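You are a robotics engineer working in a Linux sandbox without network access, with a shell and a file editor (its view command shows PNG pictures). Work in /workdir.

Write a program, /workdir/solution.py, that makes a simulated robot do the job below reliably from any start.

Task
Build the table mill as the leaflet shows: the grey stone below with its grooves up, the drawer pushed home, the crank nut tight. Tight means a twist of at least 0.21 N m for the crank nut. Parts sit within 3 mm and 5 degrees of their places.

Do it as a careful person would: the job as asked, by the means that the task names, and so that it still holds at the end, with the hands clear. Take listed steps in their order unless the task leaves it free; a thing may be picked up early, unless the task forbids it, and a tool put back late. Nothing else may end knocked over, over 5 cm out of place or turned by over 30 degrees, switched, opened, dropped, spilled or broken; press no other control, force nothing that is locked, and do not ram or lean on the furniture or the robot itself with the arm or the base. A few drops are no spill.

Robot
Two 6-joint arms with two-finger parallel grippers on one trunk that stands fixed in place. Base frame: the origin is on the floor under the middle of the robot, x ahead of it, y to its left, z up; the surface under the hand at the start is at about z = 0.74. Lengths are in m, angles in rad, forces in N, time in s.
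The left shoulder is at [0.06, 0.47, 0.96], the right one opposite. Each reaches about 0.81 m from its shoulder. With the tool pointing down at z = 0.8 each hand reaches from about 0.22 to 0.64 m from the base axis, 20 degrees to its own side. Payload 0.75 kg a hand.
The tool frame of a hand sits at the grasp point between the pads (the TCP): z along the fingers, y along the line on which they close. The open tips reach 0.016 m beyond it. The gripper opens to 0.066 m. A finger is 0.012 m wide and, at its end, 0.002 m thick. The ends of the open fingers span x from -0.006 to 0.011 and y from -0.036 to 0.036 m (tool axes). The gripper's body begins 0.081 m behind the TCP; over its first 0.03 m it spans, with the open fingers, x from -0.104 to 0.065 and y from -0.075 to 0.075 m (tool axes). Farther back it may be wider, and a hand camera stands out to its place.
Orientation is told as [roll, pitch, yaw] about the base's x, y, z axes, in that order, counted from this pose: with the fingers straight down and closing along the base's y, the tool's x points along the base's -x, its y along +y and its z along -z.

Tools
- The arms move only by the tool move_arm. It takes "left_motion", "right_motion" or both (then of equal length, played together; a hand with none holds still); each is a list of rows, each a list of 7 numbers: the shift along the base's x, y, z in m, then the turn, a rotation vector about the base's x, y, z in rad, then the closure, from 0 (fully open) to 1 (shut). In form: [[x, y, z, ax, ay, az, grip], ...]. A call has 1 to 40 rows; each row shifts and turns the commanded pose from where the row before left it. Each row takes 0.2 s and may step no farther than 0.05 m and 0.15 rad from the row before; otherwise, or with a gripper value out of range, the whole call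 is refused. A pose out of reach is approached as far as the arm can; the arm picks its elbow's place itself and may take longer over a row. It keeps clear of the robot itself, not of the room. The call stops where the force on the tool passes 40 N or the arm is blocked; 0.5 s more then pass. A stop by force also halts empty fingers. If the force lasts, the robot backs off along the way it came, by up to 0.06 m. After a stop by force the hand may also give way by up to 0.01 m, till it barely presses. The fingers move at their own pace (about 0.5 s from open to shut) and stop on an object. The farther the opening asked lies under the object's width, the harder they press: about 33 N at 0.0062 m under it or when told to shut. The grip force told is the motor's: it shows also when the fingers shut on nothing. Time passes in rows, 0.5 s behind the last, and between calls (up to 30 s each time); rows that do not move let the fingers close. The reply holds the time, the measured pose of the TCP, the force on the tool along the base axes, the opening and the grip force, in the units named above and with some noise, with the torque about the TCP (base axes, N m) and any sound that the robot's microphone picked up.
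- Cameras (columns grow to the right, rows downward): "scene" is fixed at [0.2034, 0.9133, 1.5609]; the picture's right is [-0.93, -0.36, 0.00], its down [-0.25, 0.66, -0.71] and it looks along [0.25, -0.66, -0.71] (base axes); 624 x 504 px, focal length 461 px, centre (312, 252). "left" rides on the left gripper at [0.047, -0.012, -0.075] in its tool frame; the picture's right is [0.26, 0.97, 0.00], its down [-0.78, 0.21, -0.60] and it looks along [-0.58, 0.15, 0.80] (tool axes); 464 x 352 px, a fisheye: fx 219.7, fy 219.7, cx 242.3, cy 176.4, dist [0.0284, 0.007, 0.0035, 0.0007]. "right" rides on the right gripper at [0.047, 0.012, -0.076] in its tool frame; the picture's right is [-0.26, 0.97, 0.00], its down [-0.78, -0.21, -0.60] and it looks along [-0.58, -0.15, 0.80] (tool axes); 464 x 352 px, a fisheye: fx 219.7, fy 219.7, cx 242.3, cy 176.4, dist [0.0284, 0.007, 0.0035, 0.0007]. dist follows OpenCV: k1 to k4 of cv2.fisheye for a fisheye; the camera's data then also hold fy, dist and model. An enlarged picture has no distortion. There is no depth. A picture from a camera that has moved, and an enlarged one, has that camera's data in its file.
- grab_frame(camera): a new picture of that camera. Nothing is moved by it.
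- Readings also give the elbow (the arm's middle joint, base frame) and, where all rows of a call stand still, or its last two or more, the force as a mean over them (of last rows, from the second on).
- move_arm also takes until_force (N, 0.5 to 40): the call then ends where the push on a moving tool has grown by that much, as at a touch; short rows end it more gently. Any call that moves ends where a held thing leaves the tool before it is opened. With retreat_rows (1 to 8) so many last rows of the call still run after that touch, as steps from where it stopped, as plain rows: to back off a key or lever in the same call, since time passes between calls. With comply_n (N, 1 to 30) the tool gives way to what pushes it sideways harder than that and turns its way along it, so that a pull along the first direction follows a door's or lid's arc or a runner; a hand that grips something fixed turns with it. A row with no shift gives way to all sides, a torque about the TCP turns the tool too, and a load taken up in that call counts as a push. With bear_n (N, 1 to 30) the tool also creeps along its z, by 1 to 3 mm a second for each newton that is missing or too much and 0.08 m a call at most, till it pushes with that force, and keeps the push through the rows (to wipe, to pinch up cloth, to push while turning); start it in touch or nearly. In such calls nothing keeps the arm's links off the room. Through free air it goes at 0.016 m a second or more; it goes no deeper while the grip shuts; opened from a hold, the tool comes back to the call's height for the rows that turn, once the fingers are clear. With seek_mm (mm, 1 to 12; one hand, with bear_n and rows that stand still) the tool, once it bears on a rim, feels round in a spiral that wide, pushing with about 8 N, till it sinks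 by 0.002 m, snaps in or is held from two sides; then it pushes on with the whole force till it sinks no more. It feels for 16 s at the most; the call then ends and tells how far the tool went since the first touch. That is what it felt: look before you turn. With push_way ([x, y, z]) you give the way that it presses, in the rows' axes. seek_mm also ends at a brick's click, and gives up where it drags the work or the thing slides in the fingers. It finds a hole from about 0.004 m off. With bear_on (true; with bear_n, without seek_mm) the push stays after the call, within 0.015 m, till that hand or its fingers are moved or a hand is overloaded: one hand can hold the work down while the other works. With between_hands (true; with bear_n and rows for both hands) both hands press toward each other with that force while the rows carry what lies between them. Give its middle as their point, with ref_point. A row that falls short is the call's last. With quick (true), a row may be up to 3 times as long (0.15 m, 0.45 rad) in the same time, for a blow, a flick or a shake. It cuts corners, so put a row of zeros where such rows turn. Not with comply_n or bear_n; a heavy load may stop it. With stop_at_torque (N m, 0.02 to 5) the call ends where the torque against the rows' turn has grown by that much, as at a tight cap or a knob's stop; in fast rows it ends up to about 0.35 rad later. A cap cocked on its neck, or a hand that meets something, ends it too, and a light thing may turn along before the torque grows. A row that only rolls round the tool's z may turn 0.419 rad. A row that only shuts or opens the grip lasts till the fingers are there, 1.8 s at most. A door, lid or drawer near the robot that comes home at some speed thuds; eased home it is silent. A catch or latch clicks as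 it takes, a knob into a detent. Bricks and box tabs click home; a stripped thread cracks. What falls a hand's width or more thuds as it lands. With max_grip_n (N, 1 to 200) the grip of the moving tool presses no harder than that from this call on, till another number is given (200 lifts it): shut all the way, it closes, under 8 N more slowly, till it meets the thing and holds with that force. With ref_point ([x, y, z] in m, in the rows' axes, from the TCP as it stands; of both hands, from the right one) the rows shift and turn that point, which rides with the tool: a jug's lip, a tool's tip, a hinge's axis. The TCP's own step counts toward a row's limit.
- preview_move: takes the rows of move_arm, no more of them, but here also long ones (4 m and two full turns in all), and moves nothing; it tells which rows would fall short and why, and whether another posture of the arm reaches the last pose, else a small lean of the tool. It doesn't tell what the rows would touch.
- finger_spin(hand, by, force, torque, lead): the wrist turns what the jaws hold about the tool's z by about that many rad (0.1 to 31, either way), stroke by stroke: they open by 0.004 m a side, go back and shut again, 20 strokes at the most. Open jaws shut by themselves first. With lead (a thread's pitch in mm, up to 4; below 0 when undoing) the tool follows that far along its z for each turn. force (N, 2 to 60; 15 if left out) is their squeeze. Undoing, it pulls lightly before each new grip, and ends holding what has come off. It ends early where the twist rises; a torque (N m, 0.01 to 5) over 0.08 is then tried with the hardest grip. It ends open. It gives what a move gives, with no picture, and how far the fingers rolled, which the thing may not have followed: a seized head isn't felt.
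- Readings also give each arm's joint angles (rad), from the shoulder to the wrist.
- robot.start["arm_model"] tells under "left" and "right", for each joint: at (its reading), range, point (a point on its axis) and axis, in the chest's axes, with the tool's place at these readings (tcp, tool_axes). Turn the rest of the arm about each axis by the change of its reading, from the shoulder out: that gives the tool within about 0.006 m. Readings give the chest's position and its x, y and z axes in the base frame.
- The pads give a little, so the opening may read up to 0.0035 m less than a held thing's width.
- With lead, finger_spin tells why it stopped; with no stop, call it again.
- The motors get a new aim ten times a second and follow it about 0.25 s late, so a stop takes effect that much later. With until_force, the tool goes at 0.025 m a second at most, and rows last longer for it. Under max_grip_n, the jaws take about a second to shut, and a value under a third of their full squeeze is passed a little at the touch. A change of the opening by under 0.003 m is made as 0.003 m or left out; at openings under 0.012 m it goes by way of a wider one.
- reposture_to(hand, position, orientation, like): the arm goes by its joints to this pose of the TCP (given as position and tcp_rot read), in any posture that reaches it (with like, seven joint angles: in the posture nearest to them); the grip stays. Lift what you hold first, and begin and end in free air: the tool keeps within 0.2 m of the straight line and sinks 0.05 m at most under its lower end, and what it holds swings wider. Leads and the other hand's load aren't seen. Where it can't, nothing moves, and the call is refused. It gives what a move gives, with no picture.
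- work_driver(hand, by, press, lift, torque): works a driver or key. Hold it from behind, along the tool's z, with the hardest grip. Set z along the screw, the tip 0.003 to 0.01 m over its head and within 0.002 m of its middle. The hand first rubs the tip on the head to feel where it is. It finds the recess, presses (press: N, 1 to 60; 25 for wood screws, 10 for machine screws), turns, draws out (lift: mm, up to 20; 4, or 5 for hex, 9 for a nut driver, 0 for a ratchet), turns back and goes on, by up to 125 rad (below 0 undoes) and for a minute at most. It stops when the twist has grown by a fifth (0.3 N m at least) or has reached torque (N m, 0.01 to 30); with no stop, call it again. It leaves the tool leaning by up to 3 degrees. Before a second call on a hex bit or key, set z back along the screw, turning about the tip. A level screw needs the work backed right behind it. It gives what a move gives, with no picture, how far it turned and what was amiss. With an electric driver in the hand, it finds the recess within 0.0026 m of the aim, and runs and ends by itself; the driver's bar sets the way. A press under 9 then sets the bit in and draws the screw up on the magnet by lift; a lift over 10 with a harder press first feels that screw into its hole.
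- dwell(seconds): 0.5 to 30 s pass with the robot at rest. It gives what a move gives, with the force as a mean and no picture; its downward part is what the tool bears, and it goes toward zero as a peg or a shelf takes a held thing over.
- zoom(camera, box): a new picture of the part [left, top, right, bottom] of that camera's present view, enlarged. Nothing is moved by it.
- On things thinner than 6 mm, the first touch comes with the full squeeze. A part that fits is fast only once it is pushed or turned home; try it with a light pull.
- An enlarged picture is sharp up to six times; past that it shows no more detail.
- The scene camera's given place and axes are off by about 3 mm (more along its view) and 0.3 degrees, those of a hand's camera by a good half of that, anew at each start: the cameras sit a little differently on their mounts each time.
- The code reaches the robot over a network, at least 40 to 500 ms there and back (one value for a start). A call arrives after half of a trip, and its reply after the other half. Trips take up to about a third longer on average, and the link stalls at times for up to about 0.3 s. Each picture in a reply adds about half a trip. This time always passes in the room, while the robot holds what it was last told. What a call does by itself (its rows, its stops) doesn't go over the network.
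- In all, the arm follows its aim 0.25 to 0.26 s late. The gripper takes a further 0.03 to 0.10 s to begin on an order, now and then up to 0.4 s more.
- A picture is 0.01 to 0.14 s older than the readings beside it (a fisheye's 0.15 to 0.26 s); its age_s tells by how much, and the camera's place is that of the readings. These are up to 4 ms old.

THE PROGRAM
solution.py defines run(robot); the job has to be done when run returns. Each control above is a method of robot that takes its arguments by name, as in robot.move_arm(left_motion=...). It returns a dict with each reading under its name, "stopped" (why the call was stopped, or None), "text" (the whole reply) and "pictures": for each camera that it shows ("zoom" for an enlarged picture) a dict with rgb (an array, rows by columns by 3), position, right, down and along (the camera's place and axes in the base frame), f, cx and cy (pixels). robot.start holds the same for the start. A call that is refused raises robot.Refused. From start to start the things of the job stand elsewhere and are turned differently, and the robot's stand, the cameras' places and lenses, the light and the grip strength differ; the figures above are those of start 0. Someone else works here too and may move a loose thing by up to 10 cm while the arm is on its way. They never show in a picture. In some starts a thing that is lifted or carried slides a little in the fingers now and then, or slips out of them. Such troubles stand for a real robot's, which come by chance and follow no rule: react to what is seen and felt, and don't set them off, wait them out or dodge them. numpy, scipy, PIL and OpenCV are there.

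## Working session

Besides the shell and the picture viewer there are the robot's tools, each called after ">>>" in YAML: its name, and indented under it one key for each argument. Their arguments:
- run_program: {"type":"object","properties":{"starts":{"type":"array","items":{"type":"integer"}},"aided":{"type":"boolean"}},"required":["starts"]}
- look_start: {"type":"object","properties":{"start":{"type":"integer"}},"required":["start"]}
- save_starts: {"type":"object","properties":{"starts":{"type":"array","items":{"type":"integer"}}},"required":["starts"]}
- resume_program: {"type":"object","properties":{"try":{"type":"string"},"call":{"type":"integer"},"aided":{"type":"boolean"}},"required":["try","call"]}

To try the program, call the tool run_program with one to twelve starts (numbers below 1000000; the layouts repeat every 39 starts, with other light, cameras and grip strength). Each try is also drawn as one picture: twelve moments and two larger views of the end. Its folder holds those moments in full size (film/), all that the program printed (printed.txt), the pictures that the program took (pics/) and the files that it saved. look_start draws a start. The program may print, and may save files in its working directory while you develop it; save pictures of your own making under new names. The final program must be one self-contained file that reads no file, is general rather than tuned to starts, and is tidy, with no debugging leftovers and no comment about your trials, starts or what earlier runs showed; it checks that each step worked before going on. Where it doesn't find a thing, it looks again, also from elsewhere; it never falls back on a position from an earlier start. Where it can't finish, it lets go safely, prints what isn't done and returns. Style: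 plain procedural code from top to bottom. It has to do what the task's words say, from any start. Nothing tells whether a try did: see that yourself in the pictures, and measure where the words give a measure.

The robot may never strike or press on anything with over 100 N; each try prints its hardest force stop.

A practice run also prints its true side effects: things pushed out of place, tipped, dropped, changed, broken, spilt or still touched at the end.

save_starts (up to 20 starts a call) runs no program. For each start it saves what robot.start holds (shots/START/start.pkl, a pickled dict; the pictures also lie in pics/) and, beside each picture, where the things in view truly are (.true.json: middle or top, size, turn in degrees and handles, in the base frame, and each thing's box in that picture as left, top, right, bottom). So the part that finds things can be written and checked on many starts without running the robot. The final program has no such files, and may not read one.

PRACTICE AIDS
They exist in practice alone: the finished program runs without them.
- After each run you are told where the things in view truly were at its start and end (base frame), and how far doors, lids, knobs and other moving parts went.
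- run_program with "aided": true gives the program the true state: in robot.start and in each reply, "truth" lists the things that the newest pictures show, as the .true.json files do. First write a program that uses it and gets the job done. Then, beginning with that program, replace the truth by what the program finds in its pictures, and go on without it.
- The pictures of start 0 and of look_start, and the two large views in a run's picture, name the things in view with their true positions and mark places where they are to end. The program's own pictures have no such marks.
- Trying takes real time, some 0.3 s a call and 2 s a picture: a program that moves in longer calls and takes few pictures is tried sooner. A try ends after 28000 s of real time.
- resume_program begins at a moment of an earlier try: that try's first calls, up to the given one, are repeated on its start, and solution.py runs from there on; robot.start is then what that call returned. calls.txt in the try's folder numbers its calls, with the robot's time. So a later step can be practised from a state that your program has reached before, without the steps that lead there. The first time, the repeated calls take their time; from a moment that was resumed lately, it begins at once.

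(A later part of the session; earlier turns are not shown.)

```bash
cd /workdir && cat src/50_look.py src/55_find.py
```

```text
# ---------------------------------------------------------------- looking

FIXTURES = ('base', 'mat', 'rack', 'block')


def kind(name):
    return name.rstrip('1234')


def bodies_of(names):
    return [(MESH[kind(name)], PLACE[name]) for name in names]


def all_but(*names):
    return bodies_of(name for name in PLACE if name not in names)


def holder(name):
    return next((hand for hand, arm in ARM.items() if arm['held'] == name), None)


def forget(name):
    RIG['lost'][name] = middle(name)
    del PLACE[name]


def middle(name):
    return apply(PLACE[name], MESH[kind(name)]['centre'])


def robot_in_view(camera):
    """The robot's bodies that can hide something from that camera."""
    found = [(PEDESTAL, pose(arm['shoulder'])) for arm in ARM.values()]
    for hand, arm in ARM.items():
        found += hand_bodies(tool_pose(hand), arm['width'], False) if hand == camera else arm_bodies(hand)
    return found


def lens_of(camera):
    """A stand-in for the picture that the camera would take now."""
    if camera == 'scene':
        return RIG['scene']
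    return dict(ARM[camera]['lens'], T=tool_pose(camera) @ ARM[camera]['mount'])


def snap(camera, target=None, radius=0.0):
    """A new picture, enlarged round the target if one is given. None if the target is out of view."""
    if target is None:
        pic = picture(RIG['robot'].grab_frame(camera=camera)['pictures'][camera])
    else:
        lens = lens_of(camera)
        size = np.array(lens['valid'].shape[::-1])
        if not in_view(lens, target):
            return None
        u = project(lens, target)
        half = np.maximum(radius / norm(target - lens['T'][:3, 3]) * lens['f'] * size / size[1], size / 12)
        frame = np.r_[np.maximum(u - half, 0), np.minimum(u + half, size)]
        pic = picture(RIG['robot'].zoom(camera=camera, box=frame.tolist())['pictures']['zoom'])
    if camera != 'scene':
        take_reading(camera, pic['T'] @ inv(ARM[camera]['told_mount']))
    pic.update(T=lens_of(camera)['T'], camera=camera, robot=robot_in_view(camera))
    return pic


def calibrate(pic, unsure=()):
    """Finds from the things at rest where a hand's camera truly was, and so the errors of its arm."""
    hand, arm = pic['camera'], ARM[pic['camera']]
    unsure = [name for name in PLACE if name in unsure or holder(name)]
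    T = tool_pose(hand)
    at = T[:3, 3]
    J = np.c_[jacobian(hand, arm['q'] + arm['error'][:6], at - arm['error'][6:9]), np.eye(6, 3),
              np.r_[T[:3, :3], np.zeros((3, 3))], np.eye(6)]
    C = J @ arm['doubt'] @ J.T
    prior = np.linalg.cholesky(C)
    fit = align([pic], all_but(*unsure), bodies_of(unsure), at, prior, enough=0.42)
    if fit['score'] < 0.25 or fit['support'] < 20:
        return False
    gain, info = arm['doubt'] @ J.T, fit['info'] / 3
    arm['error'] = arm['error'] - gain @ np.linalg.solve(C, prior @ fit['z'])
    arm['doubt'] = arm['doubt'] - gain @ np.linalg.solve(np.eye(6) + info @ C, info) @ gain.T
    arm['doubt'] = (arm['doubt'] + arm['doubt'].T) / 2
    carry_along(hand)
    pic.update(T=lens_of(hand)['T'], robot=robot_in_view(hand))
    return True


def calibrate_mount(hand, shots):
    """Finds from the fingertips how the camera sits on the hand. shots: pairs of picture and opening."""
    mount = ARM[hand]['mount']
    for width in sorted({round(w, 3) for _, w in shots}, reverse=True):
        pics = [dict(pic, T=mount, robot=[]) for pic, w in shots if round(w, 3) == width]
        tips = hand_bodies(np.eye(4), width)[0:4:2]
        fit = align(pics, tips, [], mount[:3, 3], spread_of(1.8 * MM, 0.003))
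        if fit['score'] > 0.3:
            mount = inv(fit['motion']) @ mount
    ARM[hand]['mount'] = mount


def share_seen(camera, name):
    """How much of the thing nothing hides from that camera."""
    lens = lens_of(camera)
    points = apply(PLACE[name], dots(MESH[kind(name)], 6 * MM))
    covered = hidden(lens['T'][:3, 3], points, all_but(name) + robot_in_view(camera))
    return np.mean(~covered & in_view(lens, points))


def views(name, hand, cameras=()):
    """Pictures of a thing from the hand at work, if any, and, enlarged, from those other cameras that see it."""
    pics = []
    if hand:
        pics.append(snap(hand))
        calibrate(pics[0], [name])
    for camera in cameras:
        if share_seen(camera, name) > 0.15:
            pic = snap(camera, middle(name), MESH[kind(name)]['radius'] + 0.045)
            if pic and (camera == 'scene' or calibrate(pic, [name])):
                pics.append(pic)
    return pics


def check_base():
    """Sees whether the base, with what is on it, has slid."""
    names = ['base'] + RIG['mounted']
    pic = snap('scene', apply(PLACE['base'], [-0.02, -0.03, 0.05]), 0.16)
    for widen in (1, 4, 12):
        fit = align([pic], bodies_of(names), all_but(*names), PLACE['base'][:3, 3],
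                    widen * spread_of([3 * MM, 3 * MM, 0], [0, 0, 0.015]), enough=0.5)
        if fit['score'] > 0.45 and fit['count'] > 150:
            PLACE.update({name: fit['motion'] @ PLACE[name] for name in names})
            return


def fitted(name, T, pics, prior, centre, enough):
    """The thing's best pose near T, and how well the pictures bear it out."""
    fit = align(pics, [(MESH[kind(name)], T)], all_but(name), centre, prior, enough)
    return fit['score'] * min(fit['count'] / 30, 1), fit['motion'] @ T


def measure(name, pics, prior, centre=None, enough=0.66, motions=()):
    """Fits a thing to the pictures, and notes its new pose if it agrees with them. Where it agrees poorly, the fit
    is tried again farther afield, also after each of the motions."""
    centre = middle(name) if centre is None else centre
    score, T = fitted(name, PLACE[name], pics, prior, centre, enough)
    if score < 0.5:
        far = max((fitted(name, motion @ PLACE[name], pics, 4 * prior, centre, 1) for motion in (np.eye(4), *motions)),
                  key=lambda f: f[0])
        if far[0] > max(score + 0.06, 0.45):
            score, T = far
    if score < 0.36:
        return False
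    PLACE[name] = T
    if holder(name):
        ARM[holder(name)]['in_hand'] = inv(tool_pose(holder(name))) @ T
    return True


def confirm(name, pics, prior):
    """Measures a thing that ought to be there."""
    if not measure(name, pics, prior):
        if not holder(name):
            forget(name)
        raise Setback(f'the {kind(name)} is not where it should be')


# ---------------------------------------------------------------- finding things

TILE = 0.135    # half the side of a square of the table that is searched in one picture


def grid(centre, span, spacing):
    steps = np.arange(-span, span + spacing / 2, spacing)
    x, y = np.meshgrid(centre[0] + steps, centre[1] + steps)
    return np.c_[x.ravel(), y.ravel(), np.full(x.size, MAT_TOP)]


def beyond_mat(points):
    """The level way from the mat to each point."""
    m, T = MESH['mat'], PLACE['mat']
    local = apply(inv(T), points) - m['centre']
    return (local - np.clip(local, -m['half'], m['half'])) * [1, 1, 0] @ T[:3, :3].T


def rests(name):
    """The orientations in which a thing can lie on a level top, the upright one first."""
    m = MESH[kind(name)]
    planes = ConvexHull(m['V']).equations
    feet = m['mass_centre'] - planes[:, :3] * (planes @ np.r_[m['mass_centre'], 1])[:, None]
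    steady = (feet @ planes[:, :3].T + planes[:, 3]).max(1) < 1e-6
    downs = [-UP]
    for down in planes[steady, :3]:
        if (twins(name)[:, :3, :3] @ down @ np.transpose(downs)).max() < np.cos(15 * DEG):
            downs.append(down)
    return [turn_between(unit(down + [1e-6, 0, 0]), -UP) for down in downs]


def laid(m, R, spots):
    """Poses of a thing that lies over the spots: on the mat, on the table, or tipped over the mat's edge."""
    V = (m['V'] - m['mass_centre']) @ R.T
    height = -V[:, 2].min()
    out = beyond_mat(spots)
    foot = norm(out)[:, None] + unit(out) @ V[V[:, 2] < 3 * MM - height].T
    off = norm(out) > 0
    tipped = off & (foot.min(1) < 0)
    angle = tipped * np.arcsin((MAT_TOP - TABLE_TOP) / np.maximum(foot.max(1), 0.02))
    tip = Rotation.from_rotvec(np.cross(UP, unit(out)) * angle[:, None]).as_matrix()
    T = np.tile(np.eye(4), (len(spots), 1, 1))
    T[:, :3, :3] = tip @ R
    T[:, :3, 3] = spots - out + (tip @ (out + height * UP - R @ m['mass_centre'])[..., None])[..., 0]
    T[off & ~tipped, 2, 3] -= MAT_TOP - TABLE_TOP
    return T


def votes(pic, bodies, poses, spacing):
    """How well the picture's edges agree with the bodies (in their own frame) at each of some alike poses."""
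    T = poses[len(poses) // 2]
    points, along = outline(dict(pic, robot=[], valid=np.ones((1, 1))), [(m, T @ X) for m, X in bodies], [], 1, 70)
    normals = linearise(pic, points, along, T[:3, 3])[1]
    points = poses[:, :3, :3] @ apply(inv(T), points).T + poses[:, :3, 3:]
    width = 0.6 * spacing * pic['f'] / norm(T[:3, 3] - pic['T'][:3, 3])
    spread = 2 if width < 2.5 else 3 if width < 4 else 5
    return edge_votes(pic, project(pic, points.transpose(0, 2, 1)), normals, spread)


def guesses(name, pic, orientations):
    """The likeliest poses of a thing in the area of the table that the picture was taken of."""
    m = MESH[kind(name)]
    spacing = np.clip(m['radius'] / 8, 3 * MM, 7 * MM)
    spots = grid(*pic['area'], spacing)
    found = []
    for R in orientations:
        fold = FOLD[kind(name)] if abs(R[2, 2]) > 0.99 else 1
        turns = 1 if fold == ROUND else int(2 * np.pi / fold * m['radius'] / (1.4 * spacing)) + 1
        for yaw in np.arange(turns) * 2 * np.pi / fold / turns:
            poses = laid(m, rot_z(yaw) @ R, spots)
            score = votes(pic, [(m, np.eye(4))], poses, spacing)
            for _ in range(4):
                best = score.argmax()
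                found.append((score[best], poses[best], pic))
                score[norm(spots - spots[best]) < 0.5 * m['radius']] = -1
    return found


def lying_prior(name, T, shift=3 * MM):
    """How far a thing that lies near T may be from it."""
    m = MESH[kind(name)]
    over_edge = norm(beyond_mat(apply(T, m['V']))).max() > 0.4 * m['radius']
    tilt, height = (0.12, 3 * MM) if over_edge else (0.04, 1.5 * MM) if lean(T) > 0.2 else (0.01, 1 * MM)
    yaw = 0 if FOLD[kind(name)] == ROUND and lean(T) < 0.1 else shift / m['radius']
    return spread_of([shift, shift, height], [tilt, tilt, yaw])


def shows(pic, point):
    return in_view(pic, point) and norm(point - pic['T'][:3, 3]) < 0.0018 * pic['f']


def judged(name, T, pic, pics):
    """A guess drawn onto the edges: its merit and its pose."""
    m = MESH[kind(name)]
    centre = apply(T, m['centre'])
    fit = refine([pic], [(m, T)], all_but(name), centre, lying_prior(name, T), np.zeros(6), (4, 2.5, 1.5), 200)
    more = [p for p in pics if p is not pic and p['camera'] != pic['camera'] and shows(p, centre)][:3]
    fit = refine([pic] + more, [(m, T)], all_but(name), centre, lying_prior(name, T), fit['z'], (2, 1), 300)
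    T = fit['motion'] @ T
    return fit['score'] * fit['count'] / (fit['count'] + 20), T


def finds(name, pics, upright):
    """The best fits of a thing anywhere in the pictures' areas."""
    orientations = rests(name)[:1] if upright else rests(name)[1:]
    found = sorted((g for pic in pics for g in guesses(name, pic, orientations)), key=lambda g: -g[0])
    m, kept = MESH[kind(name)], []
    for _, T, pic in found:
        alike = sum(norm(apply(T, m['centre']) - apply(K, m['centre'])) < 0.6 * m['radius'] for K, _ in kept)
        if len(kept) < 12 and alike < 3 and not clashes(name, T):
            kept.append((T, pic))
    return [(*judged(name, T, pic, pics), name) for T, pic in kept]


def clashes(name, T):
    """Whether the thing, at T, would stand where something else is known to be."""
    m = MESH[kind(name)]
    points = apply(T, dots(m, 5 * MM))
    for other, X in all_but(name, 'mat'):
        if norm(apply(X, other['centre']) - apply(T, m['centre'])) < other['radius'] + m['radius']:
            inside = (np.abs(apply(inv(X), points) - other['centre']) < other['half'] - 4 * MM).all(1)
            if inside.any() and np.mean(tree(other).query(apply(inv(X), points[inside]))[0] < 9 * MM) * inside.mean() > 0.3:
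                return True
    return False


def accept(found, least):
    """Takes the best fits that don't get in each other's way."""
    for score, T, name in sorted(found, key=lambda f: -f[0]):
        if score > least and name not in PLACE and not clashes(name, T):
            PLACE[name] = T


def unexplained(pic):
    """The picture without the edges of the things whose places are known."""
    known = np.zeros_like(pic['valid'])
    known[nearest_pixels(pic, project(pic, outline(pic, all_but(), [], 1.5, 8000)[0]))] = 1
    return dict(pic, gain=pic['gain'] * (1 - cv2.dilate(known, np.ones((3, 3)))), maps={})


def missing():
    return [name for name in STEPS if name not in PLACE]


def find_in(pics):
    """Looks for the missing parts in the pictures: first for those that stand upright, then for fallen ones."""
    found = []
    for upright, least in ((True, 0.52), (False, 0.4)):
        if missing():
            fresh = [dict(clean, area=area) for clean in map(unexplained, pics) for area in clean['areas']]
            found += [f for name in missing() for f in finds(name, fresh, upright)]
            accept(found, least)


def find_base():
    """Finds the base with its mat and stands, and sets the scene camera right by them."""
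    pic = snap('scene')
    kit = dict(base=np.eye(4), mat=np.eye(4), rack=pose([-0.175, -0.395, 0]), block=pose([-0.175, 0.365, 0]))
    bodies = [(MESH[name], X) for name, X in kit.items()]
    spots = grid([0.55, 0.05], 0.3, 8 * MM)
    fits = []
    for yaw in np.arange(-9, 10, 1.5) * DEG:
        poses = shifted(np.tile(pose(R=rot_z(yaw)), (len(spots), 1, 1)), spots)
        score = votes(pic, bodies, poses, 10 * MM) + votes(pic, bodies[:1], poses, 10 * MM)
        for T in poses[np.argsort(-score)[:2]]:
            fit = refine([pic], [(m, T @ X) for m, X in bodies], [], T[:3, 3],
                         spread_of([0.01, 0.01, 0.002], [0.004, 0.004, 0.02]), np.zeros(6), (4, 2, 1))
            fits.append((fit['score'], fit['motion'] @ T))
    score, T = max(fits, key=lambda f: f[0])
    level = pose([*T[:2, 3], MAT_TOP], rot_z(heading(T[:3, 0])))
    if score > 0.25:
        PLACE.update({name: level @ X for name, X in kit.items()})
        RIG['scene']['T'] = level @ inv(T) @ RIG['scene']['T']
    return score > 0.25


def tile_centres():
    """The middles of squares that cover the mat and the table round it."""
    return [apply(PLACE['base'], [x, y, 0]) for x in (-0.165, 0.105) for y in (-0.445, -0.175, 0.095, 0.365)]


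def scene_tiles():
    pics = [(snap('scene', centre + 0.02 * UP, TILE + 0.075), centre) for centre in tile_centres()]
    return [dict(pic, areas=[(centre, TILE)]) for pic, centre in pics if pic]


def calibrate_scene(pics):
    fit = refine(pics, bodies_of(FIXTURES), all_but(*FIXTURES), PLACE['base'][:3, 3], spread_of(0.003, 0.005),
                 np.zeros(6), (3, 2, 1, 1))
    RIG['scene']['T'] = inv(fit['motion']) @ RIG['scene']['T']
    for pic in pics:
        pic['T'] = RIG['scene']['T']
```

```bash
cd /workdir && cat src/60_plan.py
```

```text
# ---------------------------------------------------------------- room and reach

LEAST = np.array([-2.2, -1.2, 0.50, -2.6, 0.15, -2.95])
MOST = np.array([2.2, 1.19, 2.85, 2.6, 2.12, 2.95])
EASE = np.array([0.2, 0.1, 0.15, 0.3, 0.12, 0.15])      # how far from its limits a joint is at ease
BACK_OFF = 0.045


def tree(m):
    if 'tree' not in m:
        m['tree'] = cKDTree(dots(m, 0.375 * m['grain']))
    return m['tree']


def off_platform(points):
    """How far the points are from the robot's own platform, less the margin that the arms keep from it."""
    out = points[..., [0, 2]] - [0.18, 0.83]
    return norm(np.maximum(out, 0)) - 0.014


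def gap(moving, fixed, most=0.012, floor=False):
    """The least distance, up to most, between two lists of bodies; with floor, also to table, mat and platform."""
    points = [apply(T, dots(m, m['grain'])) for m, T in moving]
    sizes = [np.full(len(p), 0.4 * m['grain'] - 0.5 * MM) for p, (m, _) in zip(points, moving)]
    centres = np.array([apply(T, m['centre']) for m, T in moving])
    radii = np.array([m['radius'] for m, _ in moving])
    if floor:
        for p, size in zip(points, sizes):
            if p[:, 2].min() < MAT_TOP + most + size[0]:
                under = np.hypot(p[:, 2] - MAT_TOP, norm(beyond_mat(p)))
                most = min(most, np.minimum(under, p[:, 2] - TABLE_TOP).min() - size[0])
            most = min(most, off_platform(p).min())
    for m, T in fixed:
        near = np.nonzero(norm(centres - apply(T, m['centre'])) < radii + m['radius'] + most)[0]
        if len(near) and most > 0:
            p = (np.concatenate([points[i] for i in near]) - T[:3, 3]) @ T[:3, :3]
            size = np.concatenate([sizes[i] for i in near])
            close = (np.abs(p - m['centre']) - m['half']).max(1) < most + size
            if close.any():
                distance = tree(m).query(p[close], distance_upper_bound=most + size[close].max())[0]
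                most = min(most, (distance - size[close]).min())
    return most


def fixed_bodies(*but):
    return all_but('mat', *but) + [(PEDESTAL, pose(arm['shoulder'])) for arm in ARM.values()]


def strain(hand, T):
    """How awkward it is for the arm to hold each pose; infinite where it can't."""
    q = joints_for(hand, T)
    room = np.minimum(q - LEAST, MOST - q)
    cost = 5 * np.exp(-np.abs(room) / EASE).sum(-1) + 0.1 * q[..., 3] ** 2 + 0.02 * q[..., 5] ** 2
    return np.where((room > 0).all(-1), cost, np.inf)


def cheapest(costs, check, tries):
    """The option with the least sum of its cost and of what check(index) adds, which is dear to ask.
    check returns a cost and a result; so does this. After setbacks the choice is varied by RIG['whim']."""
    ranks = costs + RIG['whim'] * np.random.default_rng(round(10 * RIG['whim'])).random(costs.shape)
    least, best = np.inf, (np.inf, None)
    for i in np.argsort(ranks, axis=None)[:tries]:
        if ranks.flat[i] >= least - 0.15:
            break
        more, result = check(*np.unravel_index(i, costs.shape))
        if ranks.flat[i] + more < least:
            least, best = ranks.flat[i] + more, (costs.flat[i] + more, result)
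    return best


def tightness(distance):
    return 6 * np.exp(-distance / (2.5 * MM)) if distance > 1.2 * MM else np.inf


# ---------------------------------------------------------------- grasps

def twins(name):
    """The turns that leave a part looking the same."""
    fold = FOLD[kind(name)]
    return np.array([pose(R=rot_z(2 * np.pi * k / fold)) for k in range(fold)])


def jaw_range(points, side, half):
    """How far in and out one finger can go from this half opening, and how far up it it first touches."""
    x, y, up = points[:, 0] / MM, side * points[:, 1] / MM, 16 - points[:, 2] / MM
    on = (up > 0) & (up < 97) & (x > np.maximum(-1.6 - 0.365 * up, -28)) & (x < np.minimum(8.5 + 0.22 * up, 29))
    inner, outer = y[on] - np.minimum(0.1 * up[on], 6), y[on] - np.minimum(1 + 0.47 * up[on], 27)
    within = outer < half
    if not within.any():
        return np.inf, 0, 0
    first = np.where(within, inner, -np.inf).argmax()
    return inner[first], outer[~within].min(initial=33), up[on][first]


def grasps(name):
    """The ways to hold a part: the tool's pose in the part's frame, the width, the opening, and a cost."""
    m = MESH[kind(name)]
    if 'grasps' in m:
        return m['grasps']
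    found = []
    for centre, heading_, width, depth, cost in PINCHES[kind(name)]:
        centre = np.array(centre) * MM
        points = tree(m).data[norm(tree(m).data - centre) < 0.105]
        y = rot_z(heading_ * DEG)[:, 0]
        for angle in np.arange(-180, 180, 7.5) * DEG:
            for closing in (y, -y):
                z = rot(y * angle) @ -UP
                G = pose(centre, np.c_[np.cross(closing, z), closing, z]) @ pose([-2.5 * MM, 0, (depth - 16) * MM])
                local = apply(inv(G), points)
                (a, a_out, a_up), (b, b_out, b_up) = [jaw_range(local, side, width / 2 + 3) for side in (1, -1)]
                spare = min(a_out - a, b_out - b)
                if abs(a + b - width) > 3.5 or max(a_up, b_up) > 26 or spare < 3.5:
                    continue
                G = G @ pose([0, (a - b) / 2 * MM, 0])
                opening = (a + b + 2 * min(0.55 * spare if spare < 12 else spare, 7)) * MM
                if gap(hand_bodies(G, opening)[4:], [(m, np.eye(4))]) > 4 * MM:
                    found.append((G, (a + b) * MM, opening, cost + 4 * np.exp(-spare / 3)))
    m['grasps'] = dict(zip(('G', 'width', 'opening', 'cost'), map(np.array, zip(*found))))
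    return m['grasps']


def tilt_cost(name, T):
    heavy = kind(name) in ('bed', 'runner', 'case')
    return (3.0 if heavy else 1.0) * np.arccos(np.clip(-T[..., 2, 2], -1, 1)) ** 2


def over_floor(T):
    """Whether the hand, roughly, stays off the table and the platform at each pose."""
    corners = np.array([(x, side * y, z) for x, y, z in ((3, 2, 16), (65, 24, -70), (-105, 23, -81), (0, 76, -81))
                        for side in (-1, 1)]) * MM
    points = np.swapaxes(T[..., :3, :3] @ corners.T + T[..., :3, 3:], -1, -2)
    return np.minimum(points[..., 2] - TABLE_TOP, off_platform(points)).min(-1) > 1 * MM


def hold_costs(hand, name, T, rise):
    """The cost of holding the part with the tool at each pose, and that much higher."""
    cost = np.maximum(strain(hand, T), strain(hand, shifted(T, rise * UP))) + tilt_cost(name, T)
    return np.where(over_floor(T), cost, np.inf)


def way_out(hand, T, opening, part, others):
    """The best way for the open hand to leave T or come to it: a cost for its narrowness, and the shift."""
    fore = link_bodies(hand, joints_for(hand, T))[1:]
    here = gap(hand_bodies(T, opening) + fore, others, floor=True)
    best = np.inf, None
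    for away in (unit(UP - T[:3, 2]), UP, -T[:3, 2]):
        cost = tightness(here) + 0.3 * strain(hand, shifted(T, away * BACK_OFF))
        least, near = here, 2.5 * MM
        for share in (0.15, 0.4, 0.7, 1):
            if cost < best[0] - 0.2:
                bodies = hand_bodies(shifted(T, away * share * BACK_OFF), opening)
                least, near = gap(bodies, others, least, True), gap(bodies, [part], near)
                cost = (tightness(least) + tightness(near + 1 * MM) - tightness(3.5 * MM)
                        + 0.3 * strain(hand, shifted(T, away * BACK_OFF)))
        if cost < best[0] - 0.2 and gap(bodies, [part]) > 5 * MM:
            best = cost, away * BACK_OFF
    return best


def hold_of(hand):
    return ARM[hand]['in_hand'], ARM[hand]['width']


def plan_setting(hand, name, seats, rise, hold=None):
    """How the hand can lower the part from that high onto one of the seats, and leave.
    hold: the part's pose in the hand and its width there, if not the present ones."""
    in_hand, width = hold or hold_of(hand)
    T = seats @ inv(in_hand)
    others = fixed_bodies(name)

    def check(k):
        part = MESH[kind(name)], seats[k]
        for spare in (0.011, 0.007, 0.004):
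            opening = np.clip(width + spare, 0.0125, FULL_OPENING)
            if gap(hand_bodies(T[k], opening)[:4], others, 3 * MM) == 3 * MM:
                break
        cost, away = way_out(hand, T[k], opening, part, others)
        if cost < np.inf:
            cost += tightness(min(gap(hand_bodies(shifted(T[k], share * rise * UP), width), others)
                                  for share in (0.3, 0.65, 1))) / 2
        return cost, dict(seat=seats[k], opening=opening, away=away)

    return cheapest(hold_costs(hand, name, T, rise), check, 8)


def finishing(name, seats, rise):
    """For each hand and grasp, the cost of setting the part on a seat: a lower bound, and a way to ask exactly."""
    g = grasps(name)
    bound = {hand: hold_costs(hand, name, seats[:, None] @ g['G'], rise).min(0) + g['cost'] for hand in ARM}
    known = {}

    def exactly(hand, i):
        if (hand, i) not in known:
            known[hand, i] = plan_setting(hand, name, seats, rise, (inv(g['G'][i]), g['width'][i]))[0] + g['cost'][i]
        return known[hand, i]

    return bound, exactly


def plan_taking(hand, name, i, at, others):
    """How the hand can take the part, which lies at that pose, with grasp i."""
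    g = grasps(name)
    T = at @ twins(name) @ g['G'][i]

    def check(k):
        cost, away = way_out(hand, T[k], g['opening'][i], (MESH[kind(name)], at), others)
        return cost, dict(hand=hand, G=inv(at) @ T[k], width=g['width'][i], opening=g['opening'][i], away=away)

    return cheapest(hold_costs(hand, name, T, 0.04), check, 10)


def taking_bounds(hand, name, at):
    """Lower bounds of plan_taking's cost for poses of the part (first axes) and grasps (last axis)."""
    T = at[..., None, None, :, :] @ (twins(name)[:, None] @ grasps(name)['G'])
    return hold_costs(hand, name, T, 0.04).min(-2)


def plan_direct(name, at, finish, tries=60):
    """The best way to take the part so that the same hand can set it in its place."""
    bound, exactly = finish
    hands, others = list(ARM), fixed_bodies(name)
    costs = np.array([taking_bounds(hand, name, at) + bound[hand] for hand in hands])

    def check(h, i):
        cost, taking = plan_taking(hands[h], name, i, at, others)
        return cost + (exactly(hands[h], i) if taking else 0) - costs[h, i], taking

    return cheapest(costs, check, tries)


def plan_handover(giver, name, finish, hold):
    """Where in the air the other hand can take the part over so that it can then set it in its place."""
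    (bound, exactly), (in_hand, width) = finish, hold
    taker, g, m = OTHER[giver], grasps(name), MESH[kind(name)]
    useful = [i for i in np.argsort(bound[taker])[:70] if bound[taker][i] < bound[taker].min() + 3]
    if not useful:
        return np.inf, None
    side, opening = 1 if giver == 'left' else -1, min(width + 0.012, FULL_OPENING)
    tools = np.array([pose([x, side * y, z], rot_z(side * az * DEG) @ rot_y(-tilt * DEG) @ TOOL_DOWN @ rot_z(roll * DEG))
                      for x, y, z in ((0.30, 0.04, 1.0), (0.36, 0.06, 1.04)) for az in (-110, -85, -60, -35)
                      for tilt in (15, 40, 65) for roll in range(0, 360, 45)])
    giving = strain(giver, tools) + 0.5 * np.array([lean(T @ in_hand) for T in tools]) ** 2
    holds = (twins(name)[::2 if FOLD[kind(name)] == ROUND else 1, None] @ g['G'][useful]).reshape(-1, 4, 4)
    which = np.tile(useful, len(holds) // len(useful))
    own = hand_bodies(inv(in_hand), opening)
    backs = np.array([[0, 0, -20], [0, 0, -95], [-75, 0, -100], [0, 60, -95], [0, -60, -95]]) * MM
    apart = norm((holds[:, None, :3, :3] @ backs[..., None])[..., None, :, 0] + holds[:, None, None, :3, 3]
                 - apply(inv(in_hand), backs)).min((1, 2))
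    crowding = np.where(apart > 0.04, 8 * np.exp(-apart / 0.04), np.inf)
    costs = giving[:, None] + strain(taker, (tools @ in_hand)[:, None] @ holds) + bound[taker][which] + crowding
    others, between = fixed_bodies(name), {}

    def check(t, k):
        i, at = which[k], tools[t] @ in_hand
        if k not in between:
            between[k] = min(gap(hand_bodies(holds[k] @ pose([0, 0, -back]), g['opening'][i]), own, 0.04)
                             for back in (0, 0.02))
        if between[k] < 0.012 or exactly(taker, i) == np.inf:
            return np.inf, None
        T = at @ holds[k]
        first = hand_bodies(tools[t], opening) + link_bodies(giver, joints_for(giver, tools[t]))[1:]
        second = hand_bodies(T, g['opening'][i]) + link_bodies(taker, joints_for(taker, T))[1:]
        if gap(first + second + [(m, at)], others, 0.04, True) < 0.035:
            return np.inf, None
        coming, away = way_out(taker, T, g['opening'][i], (m, at), first)
        leaving, back = way_out(giver, tools[t], opening, (m, at), second)
        cost = coming + leaving + exactly(taker, i) - bound[taker][i] + 8 * np.exp(-between[k] / 0.012)
        return cost, dict(tool=tools[t], opening=opening, away=back,
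                          taking=dict(hand=taker, G=holds[k], width=g['width'][i], opening=g['opening'][i], away=away))

    costs[costs > np.partition(costs, 2, axis=0)[2]] = np.inf
    return cheapest(costs, check, 300)


def leg_stands():
    """The holes in which a leg can stand: those of the rack, then those of the base."""
    return np.array([PLACE['rack'] @ pose([0, 0.075 - 0.05 * k, 0]) for k in range(4)]
                    + [PLACE['base'] @ pose(np.array([x, y, 45]) * MM) for x, y in LEG_HOLES])


def free_spots(name, reach):
    """Spots on the mat with that much room round them, and a cost for the want of more."""
    spots = grid(apply(PLACE['mat'], [-0.07, -0.1, 0]), 0.42, 0.03)
    rim = np.array([R[:, 0] for R in QUARTERS]) * reach * 0.8
    spots = spots[norm(beyond_mat(spots[:, None] + rim)).max(1) == 0]
    taken = cKDTree(np.concatenate([apply(T, dots(body, 8 * MM)) for body, T in fixed_bodies(name)])[:, :2])
    room = taken.query(spots[:, :2])[0] - reach
    return spots[room > 0.005], 3 * np.exp(-room[room > 0.005] / 0.015)


def free_places(name):
    """Where the part can be put down upright (turns, places), and a cost for the want of room there."""
    m = MESH[kind(name)]
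    if kind(name) in ('leg', 'spindle'):
        filled = [T[:3, 3] for body, T in all_but(name) if body is m]
        holes = leg_stands() if kind(name) == 'leg' else [PLACE['block']]
        holes = [T for T in holes if all(norm(T[:3, 3] - p) > 0.01 for p in filled)]
        return np.array(holes).reshape(-1, 4, 4) @ twins(name)[:, None], 0
    spots, crowding = free_spots(name, norm(m['V'][:, :2] - m['mass_centre'][:2]).max())
    return np.array([laid(m, rot_z(yaw * DEG), spots) for yaw in range(0, 360, 30)]), crowding


def plan_staging(hand, name, finish, hold):
    """Where the hand can put the part down so that it can be taken anew and set in its place."""
    (seats, crowding), in_hand = free_places(name), hold[0]
    if not seats.size:
        return np.inf, None
    setting = hold_costs(hand, name, seats @ inv(in_hand), 0.04) + crowding
    best = np.argsort(setting, axis=0)[:2]
    seats = np.take_along_axis(seats, best[..., None, None], 0).reshape(-1, 4, 4)
    setting = np.take_along_axis(setting, best, 0).ravel()
    bounds = np.array([min((taking_bounds(h, name, seat) + finish[0][h]).min() for h in ARM) if cost < 8 else np.inf
                       for seat, cost in zip(seats, setting)])

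    def check(k):
        cost, plan = plan_setting(hand, name, seats[k:k + 1], 0.04, hold)
        if plan:
            cost += plan_direct(name, seats[k], finish, 20)[0] - bounds[k]
        return cost - hold_costs(hand, name, seats[k] @ inv(in_hand), 0.04), plan

    return cheapest(setting + bounds, check, 6)


def plan_passing(hand, name, finish, hold=None):
    """The better of handing the part over and of putting it down for a new grasp."""
    hold = hold or hold_of(hand)
    cost, plan = plan_handover(hand, name, finish, hold)
    if cost > 8:
        staged, staging = plan_staging(hand, name, finish, hold)
        if staged < cost:
            return staged, staging
    return cost, plan


def plan_fetching(name, seats, rise):
    """How to take the part from where it lies: for one hand's work if that is easy enough, else to pass it on."""
    finish = finishing(name, seats, rise)
    best = plan_direct(name, PLACE[name], finish)
    if best[0] < 9:
        return best
    hands, others, g = list(ARM), fixed_bodies(name), grasps(name)
    costs = np.array([taking_bounds(hand, name, PLACE[name]) + g['cost'] for hand in hands])
    costs += 0.8 * np.random.default_rng(0).random(costs.shape)
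    asked = 0
    for h, i in zip(*np.unravel_index(np.argsort(costs, axis=None)[:80], costs.shape)):
        if costs[h, i] + 4 > best[0] or asked >= (5 if best[1] else 12):
            break
        cost, taking = plan_taking(hands[h], name, i, PLACE[name], others)
        if cost + 4 < best[0]:
            cost += g['cost'][i] + plan_passing(hands[h], name, finish, (inv(taking['G']), taking['width']))[0] + 1
            asked += 1
            if cost < best[0]:
                best = cost, taking
    return best


# ---------------------------------------------------------------- ways through the air

def load_bodies(hand, q):
    """What of the arm can run into things, with the part that it holds."""
    arm = ARM[hand]
    T = tool_pose(hand, q)
    held = [(MESH[kind(arm['held'])], T @ arm['in_hand'])] if arm['held'] else []
    return hand_bodies(T, arm['width']) + link_bodies(hand, q)[1:] + held


def plan_way(hand, goal):
    """Postures through which the arm gets to the goal clear of everything; None if none are found."""
    start = ARM[hand]['q']
    others = fixed_bodies(ARM[hand]['held']) + arm_bodies(OTHER[hand])
    ends = [(q, gap(load_bodies(hand, q), others, 0.03, True)) for q in (start, goal)]

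    def clear(a, b):
        shares = np.linspace(0, 1, int(stretch(hand, a, b) / 0.015) + 2)[1:]
        for share in np.random.default_rng(0).permutation(shares):
            q = a + share * (b - a)
            need = min(0.028, *[0.8 * room - 1 * MM + 0.25 * stretch(hand, q, end) for end, room in ends])
            if need > 0 and gap(load_bodies(hand, q), others, need, True) < need:
                return False
        return True

    def drawn_back(q, up, back):
        T = chain(hand, q)[0]
        for pull in np.arange(back, back + 0.2, 0.02):
            drawn = solve(hand, T[:3, 3] + up * UP - pull * rot_z(q[0])[:, 0], T[:3, :3])
            if drawn[2] > min(q[2], 0.7):
                break
        return np.clip(drawn, np.minimum(LEAST, q), np.maximum(MOST, q))

    if clear(start, goal):
        return [goal]
    shifts = [(up, back) for up in (0, 0.03, 0.07, 0.12, 0.18, 0.25) for back in (0, 0.06, 0.14)]
    rng = np.random.default_rng(0)
    for attempt in range(3):
        sides = []
        for end in (start, goal):
            vias = [drawn_back(end, *s) + attempt * rng.normal(size=6) * [0.15, 0.05, 0.05, 0.1, 0.1, 0.2]
                    for s in shifts]
            sides.append([q for q in vias if q[2] > 0.4 and clear(end, q)])
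        pairs = sorted(((a, b) for a in sides[0] for b in sides[1]),
                       key=lambda p: stretch(hand, start, p[0]) + stretch(hand, *p) + stretch(hand, p[1], goal))
        for a, b in pairs:
            if clear(a, b):
                return [a, b, goal]
    return None


def posed_bodies(hand, poses, width):
    """The bodies of the hand and forearm at each of the poses."""
    return [body for T in poses for body in hand_bodies(T, width) + link_bodies(hand, joints_for(hand, T))]


def plan_lookout(hand, points, busy, sight, steep=0.45):
    """A pose, well clear of the busy bodies, from which the hand's camera sees the points from across that sight,
    looking down about so steeply (the sine)."""
    target, arm = points.mean(0), ARM[hand]
    turns = np.array([rot_z(az * DEG) @ rot_y(-tilt * DEG) @ TOOL_DOWN @ rot_z(roll * DEG) for az in range(-150, 151, 15)
                      for tilt in (0, 15, 30, 50) for roll in (0, 90, 180, 270)])
    looks = turns @ [-0.68, 0, 0.73]
    distances = np.array([0.22, 0.28, 0.35, 0.45])[:, None]
    T = np.tile(np.eye(4), (len(distances), len(turns), 1, 1))
    T[..., :3, :3] = turns
    T[..., :3, 3] = target - distances[..., None] * looks - turns @ arm['mount'][:3, 3]
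    costs = (strain(hand, T) + 5 * distances + 2 * (looks @ sight) ** 2 + 4 * (looks[:, 2] + steep) ** 2
             + 0.3 * norm(joints_for(hand, T) - arm['q']))
    costs[T[..., 2, 3] < MAT_TOP + 0.09] = np.inf
    others = fixed_bodies() + busy

    def check(d, k):
        bodies = posed_bodies(hand, [T[d, k]], FULL_OPENING)
        if gap(bodies[:6] + bodies[7:], others, 0.05, True) < 0.05:
            return np.inf, None
        unseen = hidden(apply(T[d, k], arm['mount'][:3, 3]), points, others).mean()
        return 4 * unseen + hidden(RIG['scene']['T'][:3, 3], points, bodies).mean(), T[d, k]

    return cheapest(costs, check, 150)[1]
```

```bash
cd /workdir && cat src/70_act.py src/75_finish.py
```

```text
# ---------------------------------------------------------------- taking and setting down

TIPS = np.array([2.5, 0, 10]) * MM      # between the fingertips, in the tool's frame
SHUT = 1.2 * MM                         # fingers that read less hold nothing
HOVER = 1.0 * MM                        # how far over its seat a part is let go


def home(hand):
    side = 1 if hand == 'left' else -1
    return pose([0.1, 0.17 * side, 1.13], rot_z(-1.4 * side) @ TOOL_DOWN)


def travel(hand, T):
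    """Takes the tool to T through free air."""
    vias, other = plan_way(hand, joints_for(hand, T)), OTHER[hand]
    if vias is None and not ARM[other]['held'] and norm(miss(other, home(other))[:3]) > 0.05:
        pass_through(other, plan_way(other, joints_for(other, home(other))))
        vias = plan_way(hand, joints_for(hand, T))
    pass_through(hand, vias)


def pass_through(hand, vias):
    if vias is None:
        raise Setback(f'there is no clear way for the {hand} arm')
    at, path = ARM[hand]['q'], []
    for q in vias:
        shares = np.linspace(0, 1, int(stretch(hand, at, q) / (0.022 if ARM[hand]['held'] else 0.03)) + 3)[1:]
        path += [at + (q - at) * s * s * (3 - 2 * s) for s in shares]
        at = q
    follow(hand, path, 1)


def make_room(hand, busy):
    """Gets the idle hand out of the way of the busy bodies."""
    if gap(arm_bodies(hand), busy, 0.045) < 0.045:
        travel(hand, home(hand))


def sees(hand, points, busy, sight):
    """Whether the hand's camera has a good view of the points from where it is, and from across that sight."""
    T = lens_of(hand)['T']
    look = points.mean(0) - T[:3, 3]
    covered = hidden(T[:3, 3], points, fixed_bodies() + busy + hand_bodies(tool_pose(hand), FULL_OPENING, False))
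    return unit(look) @ T[:3, 2] > 0.85 and norm(look) < 0.42 and abs(unit(look) @ sight) < 0.75 and covered.mean() < 0.3


def stand_by(hand, busy, points, sight):
    """Takes the idle hand, if it can, to where it sees the points and is clear of the busy bodies."""
    if not sees(hand, points, busy, sight):
        T = plan_lookout(hand, points, busy + arm_bodies(OTHER[hand]), sight)
        vias = None if T is None else plan_way(hand, joints_for(hand, T))
        if vias:
            ARM[hand]['grip'] = 0.0
            pass_through(hand, vias)


def check_hold(hand, cameras=(), scale=1.0):
    """Sees how the part sits in the hand. It can shift between the fingers, and swivel about their closing line."""
    name, T = ARM[hand]['held'], tool_pose(hand)
    if ARM[hand]['width'] < SHUT:
        raise Setback(f'the {kind(name)} has slipped out of the {hand} hand')
    tips = apply(T, TIPS)
    prior = np.kron(np.eye(2), T[:3, :3]) @ spread_of([2 * MM, 1 * MM, 2 * MM], [0.025, 0.05, 0.03])
    swivels = [twist(np.r_[0, 0, 0, angle * T[:3, 1]], tips) for angle in (-1.2, -0.8, -0.4, 0.4, 0.8, 1.2)]
    if not measure(name, views(name, hand, cameras), scale * prior, tips, motions=swivels):
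        raise Setback(f'the {kind(name)} is not to be made out in the {hand} hand')


def has_moved(T, before):
    way = difference(T, before)
    return norm(way[:3]) > 0.01 or norm(way[3:]) > 0.2


def reach_round(name, taking, prior):
    """Brings the open hand from nearby round the part, guided by its camera."""
    hand, away, planned = taking['hand'], taking['away'], PLACE[name]
    for cameras, share in ((['scene'], 0.4), ([], 0)):
        confirm(name, views(name, hand, cameras), prior * (1 if cameras else 0.5))
        if has_moved(PLACE[name], planned):
            raise Setback(f'the {kind(name)} has moved')
        T = PLACE[name] @ taking['G']
        if share:
            settle(hand, shifted(T, 0.9 * away), 3 * MM, TIPS, 3, 0.016)
            left = slide(hand, shifted(T, share * away), 0.015, point=TIPS)
        else:
            settle(hand, shifted(T, 0.35 * away), 1.8 * MM, TIPS, 3, 0.035)
            left = slide(hand, T, 0.007, point=TIPS, askew=0.05)
        if left > 3.5 * MM:
            raise Setback(f'the {hand} hand met something on its way to the {kind(name)}')
    settle(hand, T, 1.2 * MM, TIPS, 3, 0.05)


def back_away(hand, opening, away):
    """Opens the fingers and draws them clear."""
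    T = tool_pose(hand)
    set_opening(hand, opening)
    slide(hand, shifted(T, 0.3 * away), 0.007, point=TIPS, askew=0.06)
    slide(hand, shifted(T, away), 0.018, point=TIPS, askew=0.06)


def close_on(name, taking, prior):
    """Takes hold of the part, from the mat or from the other hand."""
    hand, arm, giver = taking['hand'], ARM[taking['hand']], holder(name)
    arm['grip'] = float(max(0, 1 - taking['opening'] / FULL_OPENING))
    near = shifted(PLACE[name] @ taking['G'], taking['away'])
    travel(hand, near)
    try:
        reach_round(name, taking, prior)
        in_hand = inv(tool_pose(hand)) @ PLACE[name]
        set_opening(hand, 0)
        if abs(arm['width'] - taking['width'] + 1.5 * MM) > 4 * MM or arm['width'] < SHUT:
            raise Setback(f'the {hand} hand missed the {kind(name)}')
    except Setback:
        back_away(hand, taking['opening'], taking['away'] * np.clip(norm(miss(hand, near)[:3]) / BACK_OFF, 0.2, 1))
        raise
    in_hand[1, 3] = inv(taking['G'])[1, 3]
    if giver:
        ARM[giver]['held'] = None
    arm.update(held=name, in_hand=in_hand)
    carry_along(hand)


def lift(hand, height):
    point = ARM[hand]['in_hand'][:3, 3] if ARM[hand]['held'] else TIPS
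    return slide(hand, shifted(tool_pose(hand), height * UP), 0.012, 20, point, 0.06)


def take(name, taking, rise):
    hand, T = taking['hand'], PLACE[name] @ taking['G']
    make_room(OTHER[hand], posed_bodies(hand, [T, shifted(T, taking['away'])], taking['opening']))
    close_on(name, taking, lying_prior(name, PLACE[name]))
    lift(hand, rise)
    check_hold(hand, ['scene'])


def hand_over(giver, plan):
    name, taker, planned = ARM[giver]['held'], OTHER[giver], ARM[giver]['in_hand']
    part = MESH[kind(name)], plan['tool'] @ planned
    make_room(taker, posed_bodies(giver, [plan['tool']], FULL_OPENING) + [part])
    travel(giver, plan['tool'])
    settle(giver, plan['tool'], 4 * MM, tries=2, askew=0.04)
    check_hold(giver, ['scene'])
    if not has_moved(ARM[giver]['in_hand'], planned):
        close_on(name, plan['taking'], spread_of(2.5 * MM, 0.025))
        relax(giver)
        back_away(giver, plan['opening'], plan['away'])
        check_hold(taker, [giver])


def set_down(hand, plan, clear, entry, aside=0):
    """Lowers the held part onto its seat. From clear upward it is free of everything; at entry its fit begins, so
    far aside of the seat. Leaves it in the hand if it has slid there so that the plan no longer holds."""
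    arm, name, seat, planned = ARM[hand], ARM[hand]['held'], plan['seat'], ARM[hand]['in_hand']
    m, cameras = MESH[kind(name)], [OTHER[hand], 'scene']

    def tool_at(height, shift=0):
        return shifted(seat, height * UP + shift) @ inv(arm['in_hand'])

    def foot():
        return arm['in_hand'][:3, 3]

    busy = posed_bodies(hand, [tool_at(0), tool_at(clear + 0.03), shifted(tool_at(0), plan['away'])], plan['opening'])
    make_room(OTHER[hand], busy)
    travel(hand, tool_at(clear + 0.03))
    stand_by(OTHER[hand], busy, apply(shifted(seat, entry * UP), dots(m, 0.012)),
             unit(apply(seat, m['centre']) - apply(tool_at(0), arm['mount'][:3, 3])))
    check_hold(hand, cameras)
    if has_moved(arm['in_hand'], planned):
        return
    settle(hand, tool_at(clear + 0.022), 2.5 * MM, foot(), 4, 0.014)
    slide(hand, tool_at(entry + 12 * MM), 0.01, point=foot())
    bias = np.zeros(3)
    for attempt in range(7):
        check_hold(hand, cameras, 0.5)
        lead = aside + bias + rot_z(2.4 * attempt)[:, 0] * (attempt > 2) * 1.3 * MM
        settle(hand, tool_at(entry + 9 * MM, lead), 2 * MM, foot(), 3, 0.025)
        slide(hand, tool_at(entry + 3 * MM, lead), 0.004, point=foot(), askew=0.05)
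        settle(hand, tool_at(entry + 2 * MM, lead), 1.0 * MM, foot(), 4, 0.05)
        slide(hand, tool_at(HOVER, bias), 0.005, 5, foot(), 0.08)
        check_hold(hand, cameras)
        off = difference(PLACE[name], seat)[:3]
        if off[2] < max(entry - 6 * MM, 3.2 * MM):
            break
        bias = np.clip(0.7 * bias - 0.5 * (off - aside) * [1, 1, 0], -1.5 * MM, 1.5 * MM)
        relax(hand)
        slide(hand, tool_at(entry + 14 * MM, aside), 0.008, 10, foot())
    else:
        raise Setback(f'the {kind(name)} does not go onto its seat')
    for _ in range(2):
        off = difference(PLACE[name], seat)
        if norm(off[:2]) > 1.1 * MM or off[2] > 3 * MM or norm(off[3:]) > 0.04:
            settle(hand, tool_at(HOVER), 0.6 * MM, foot(), 3, 0.03)
            check_hold(hand, cameras, 0.5)
    relax(hand, np.eye(6)[0])
    arm['held'] = None
    PLACE[name][2, 3] = seat[2, 3]
    back_away(hand, plan['opening'], plan['away'])
    confirm(name, views(name, hand, cameras), spread_of([2 * MM, 2 * MM, 2 * MM], 0.025))


def put_away(hand):
    """Lowers what the hand holds onto a free spot of the mat, however it lies in the fingers, and lets go."""
    arm, name = ARM[hand], ARM[hand]['held']
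    m, R = MESH[kind(name)], PLACE[name][:3, :3]
    spots, crowding = free_spots(name, m['radius'] + 0.01)
    seats = np.array([laid(m, rot_z(yaw * DEG) @ lie, spots) for lie in rests(name) + [R] for yaw in range(0, 360, 30)])
    costs = hold_costs(hand, name, seats @ inv(arm['in_hand']), 0.05) + crowding + 2 * (1 - seats[..., 2, 2])

    def check(i, k):
        return plan_setting(hand, name, seats[i, k:k + 1], 0.05)

    plan = cheapest(costs, check, 40)[1]
    if plan is None:
        raise Setback(f'there is no place to put the {kind(name)} down')
    T = plan['seat'] @ inv(arm['in_hand'])
    travel(hand, shifted(T, 0.06 * UP))
    slide(hand, shifted(T, -0.02 * UP), 0.006, 3, TIPS)
    relax(hand)
    arm['held'] = None
    back_away(hand, plan['opening'], plan['away'])


# ---------------------------------------------------------------- the drawer and the nut

TIGHT = 0.30        # the twist that is put on the nut, N m; the task asks for 0.21
SWEEP = 44          # of one stroke on the nut, degrees
PAST_NUT = 0.038    # the opening at which the fingers swing back round the nut


def on_base(place, yaw=0):
    return PLACE['base'] @ pose(np.array(place) * MM, rot_z(yaw * DEG))


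def push_drawer():
    """Pushes the drawer home with the fingertips on either side of its knob."""
    opening, ahead = 0.026, PLACE['base'][:3, 0]
    front = apply(PLACE['drawer'], np.array([-25.2, 0, 20]) * MM)
    way = (on_base(DRAWER_HOME) - PLACE['drawer'])[:3, 3] @ ahead
    hands, others = list(ARM), fixed_bodies('drawer')
    turns = [PLACE['base'][:3, :3] @ rot_y(-tilt * DEG) @ TOOL_DOWN @ rot_z(roll) for tilt in (24, 32, 40, 48, 56)
             for roll in (0, np.pi)]
    corners = [max(np.array([[-1.6, 0, 16], [8.5, 0, 16]]) * MM, key=lambda p: R @ p @ ahead) for R in turns]
    tools = np.array([pose(front - R @ p, R) for R, p in zip(turns, corners)])
    stages = [shifted(tools, along * ahead + up * UP) for along, up in ((-0.015, 0.025), (-0.012, 0), (way, 0))]

    def check(h, k):
        return tightness(min(gap(hand_bodies(T[k], opening), others, floor=True) for T in stages)), (hands[h], k)

    plan = cheapest(np.array([np.max([strain(hand, T) for T in stages], 0) for hand in hands]), check, 16)[1]
    if plan is None:
        raise Setback('no hand can get at the drawer to push it')
    hand, k = plan
    make_room(OTHER[hand], posed_bodies(hand, [T[k] for T in stages], opening))
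    ARM[hand]['grip'] = 1 - opening / FULL_OPENING
    travel(hand, stages[0][k])
    calibrate(snap(hand))
    settle(hand, stages[1][k], 2 * MM, corners[k], 4)
    slide(hand, shifted(tools[k], -0.004 * ahead), 0.008, point=corners[k])
    if way > 0.012:
        slide(hand, shifted(tools[k], (way - 0.008) * ahead), 0.008, 5, corners[k], 0.1)
    left = slide(hand, shifted(tools[k], (way + 0.006) * ahead), 0.003, 2, corners[k], 0.1)
    PLACE['drawer'] = shifted(PLACE['drawer'], np.clip(way + 0.006 - left, 0, way) * ahead)
    slide(hand, shifted(tool_pose(hand), -0.035 * ahead + 0.015 * UP), 0.015, point=corners[k], askew=0.1)
    check_base()
    confirm('drawer', views('drawer', hand, [OTHER[hand], 'scene']), spread_of([4 * MM, 1 * MM, 0.5 * MM], 0.01))


def plan_strokes():
    """The hand, and its grasp on the nut, that can swing clockwise round the stud through a whole stroke."""
    hands, others, steps = list(ARM), fixed_bodies('nut'), range(SWEEP // 4 + 1)
    holds = np.array([[pose(14.5 * MM * UP, rot_z(-az * DEG) @ rot_y(-tilt * DEG) @ TOOL_DOWN @ rot_z(roll))
                       @ pose([-2.5 * MM, 0, -12 * MM]) for tilt in range(14, 39, 3) for roll in (0, np.pi)]
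                      for az in range(0, 360, 4)])
    tools, known = on_base(NUT_HOME) @ holds, {}

    def room(k, i):
        if (k, i) not in known:
            known[k, i] = gap(hand_bodies(tools[k, i], PAST_NUT), others)
        return known[k, i]

    def check(h, k, i):
        cost = 2 * tightness(min(room((k + step) % len(holds), i) for step in steps) - 1 * MM)
        if cost == np.inf:
            return cost, None
        more, away = way_out(hands[h], tools[k, i], PAST_NUT, (MESH['nut'], on_base(NUT_HOME)), others)
        return cost + more, (hands[h], holds[k, i], away)

    each = np.array([hold_costs(hand, 'nut', tools, 0.008) for hand in hands])
    plan = cheapest(np.max([np.roll(each, -step, 1) for step in steps], 0), check, 2000)[1]
    if plan is None:
        raise Setback('no hand has room to turn the nut')
    return plan


def tighten():
    """Runs the nut down its thread with a light grip, stroke by stroke, then turns it tight with a firm one."""
    hand, G, away = plan_strokes()
    arm, point = ARM[hand], inv(G)[:3, 3]
    bias = {0: np.zeros(6), SWEEP: np.zeros(6)}     # by how much the joints fall short at the ends of a stroke

    def height():
        return (PLACE['nut'] - on_base(NUT_HOME))[2, 3]

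    def tool_at(angle):
        return shifted(on_base(NUT_HOME, -angle), height() * UP) @ G

    def swing(start, end):
        shares = np.linspace(0, 1, 9)[1:]
        follow(hand, [joints_for(hand, tool_at(start + s * (end - start))) + s * bias[end] for s in shares], 2)
        bias[end] += 0.6 * (joints_for(hand, tool_at(end)) - arm['q'])

    def twist_felt():
        return (arm['wrench'][3:] + np.cross((tool_pose(hand) - PLACE['nut'])[:3, 3], arm['wrench'][:3]))[2]

    def look():
        check_base()
        turns = [twist(np.r_[0, 0, 0, angle * UP], middle('nut')) for angle in (-0.35, 0.35)]
        if not measure('nut', views('nut', hand), spread_of([0.6 * MM, 0.6 * MM, 1 * MM], [0.01, 0.01, 0.25]),
                       motions=turns):
            raise Setback('the nut is not to be made out on its stud')

    busy = posed_bodies(hand, [tool_at(0), tool_at(SWEEP), shifted(tool_at(0), away)], PAST_NUT)
    make_room(OTHER[hand], busy)
    arm['grip'] = 1 - PAST_NUT / FULL_OPENING
    travel(hand, shifted(tool_at(0), away))
    try:
        look()
        for share in (0.9, 0.4):
            settle(hand, shifted(tool_at(0), share * away), 2.5 * MM, point, 3)
        look()
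        slide(hand, tool_at(0), 0.007, point=point)
        settle(hand, tool_at(0), 1.2 * MM, point, 3)
        friction, spare = [], 10
        for stroke in range(80):
            set_opening(hand, 0, max_grip_n=5)
            swing(0, SWEEP)
            friction.append(twist_felt())
            set_opening(hand, PAST_NUT)
            swing(SWEEP, 0)
            if stroke % 4 == 0:
                look()
            spare -= height() < 2 * MM
            if spare == 0:
                break
        else:
            raise Setback('the nut does not run down its thread')
        for stroke in range(8):
            look()
            settle(hand, tool_at(0), 1.2 * MM, point, 3)
            set_opening(hand, 0, max_grip_n=200)
            twists = [0.0]
            for angle in range(4, SWEEP + 1, 4):
                follow(hand, np.linspace(arm['q'], joints_for(hand, tool_at(angle)), 3)[1:], 2)
                twists.append(twist_felt() - np.median(friction))
                if np.mean(twists[-2:]) > TIGHT:
                    break
            set_opening(hand, PAST_NUT)
            swing(angle, 0)
            if np.mean(twists[-2:]) > TIGHT:
                return
        raise Setback('the nut does not get tight')
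    finally:
        set_opening(hand, PAST_NUT, max_grip_n=200)
        back_away(hand, PAST_NUT, away)
```

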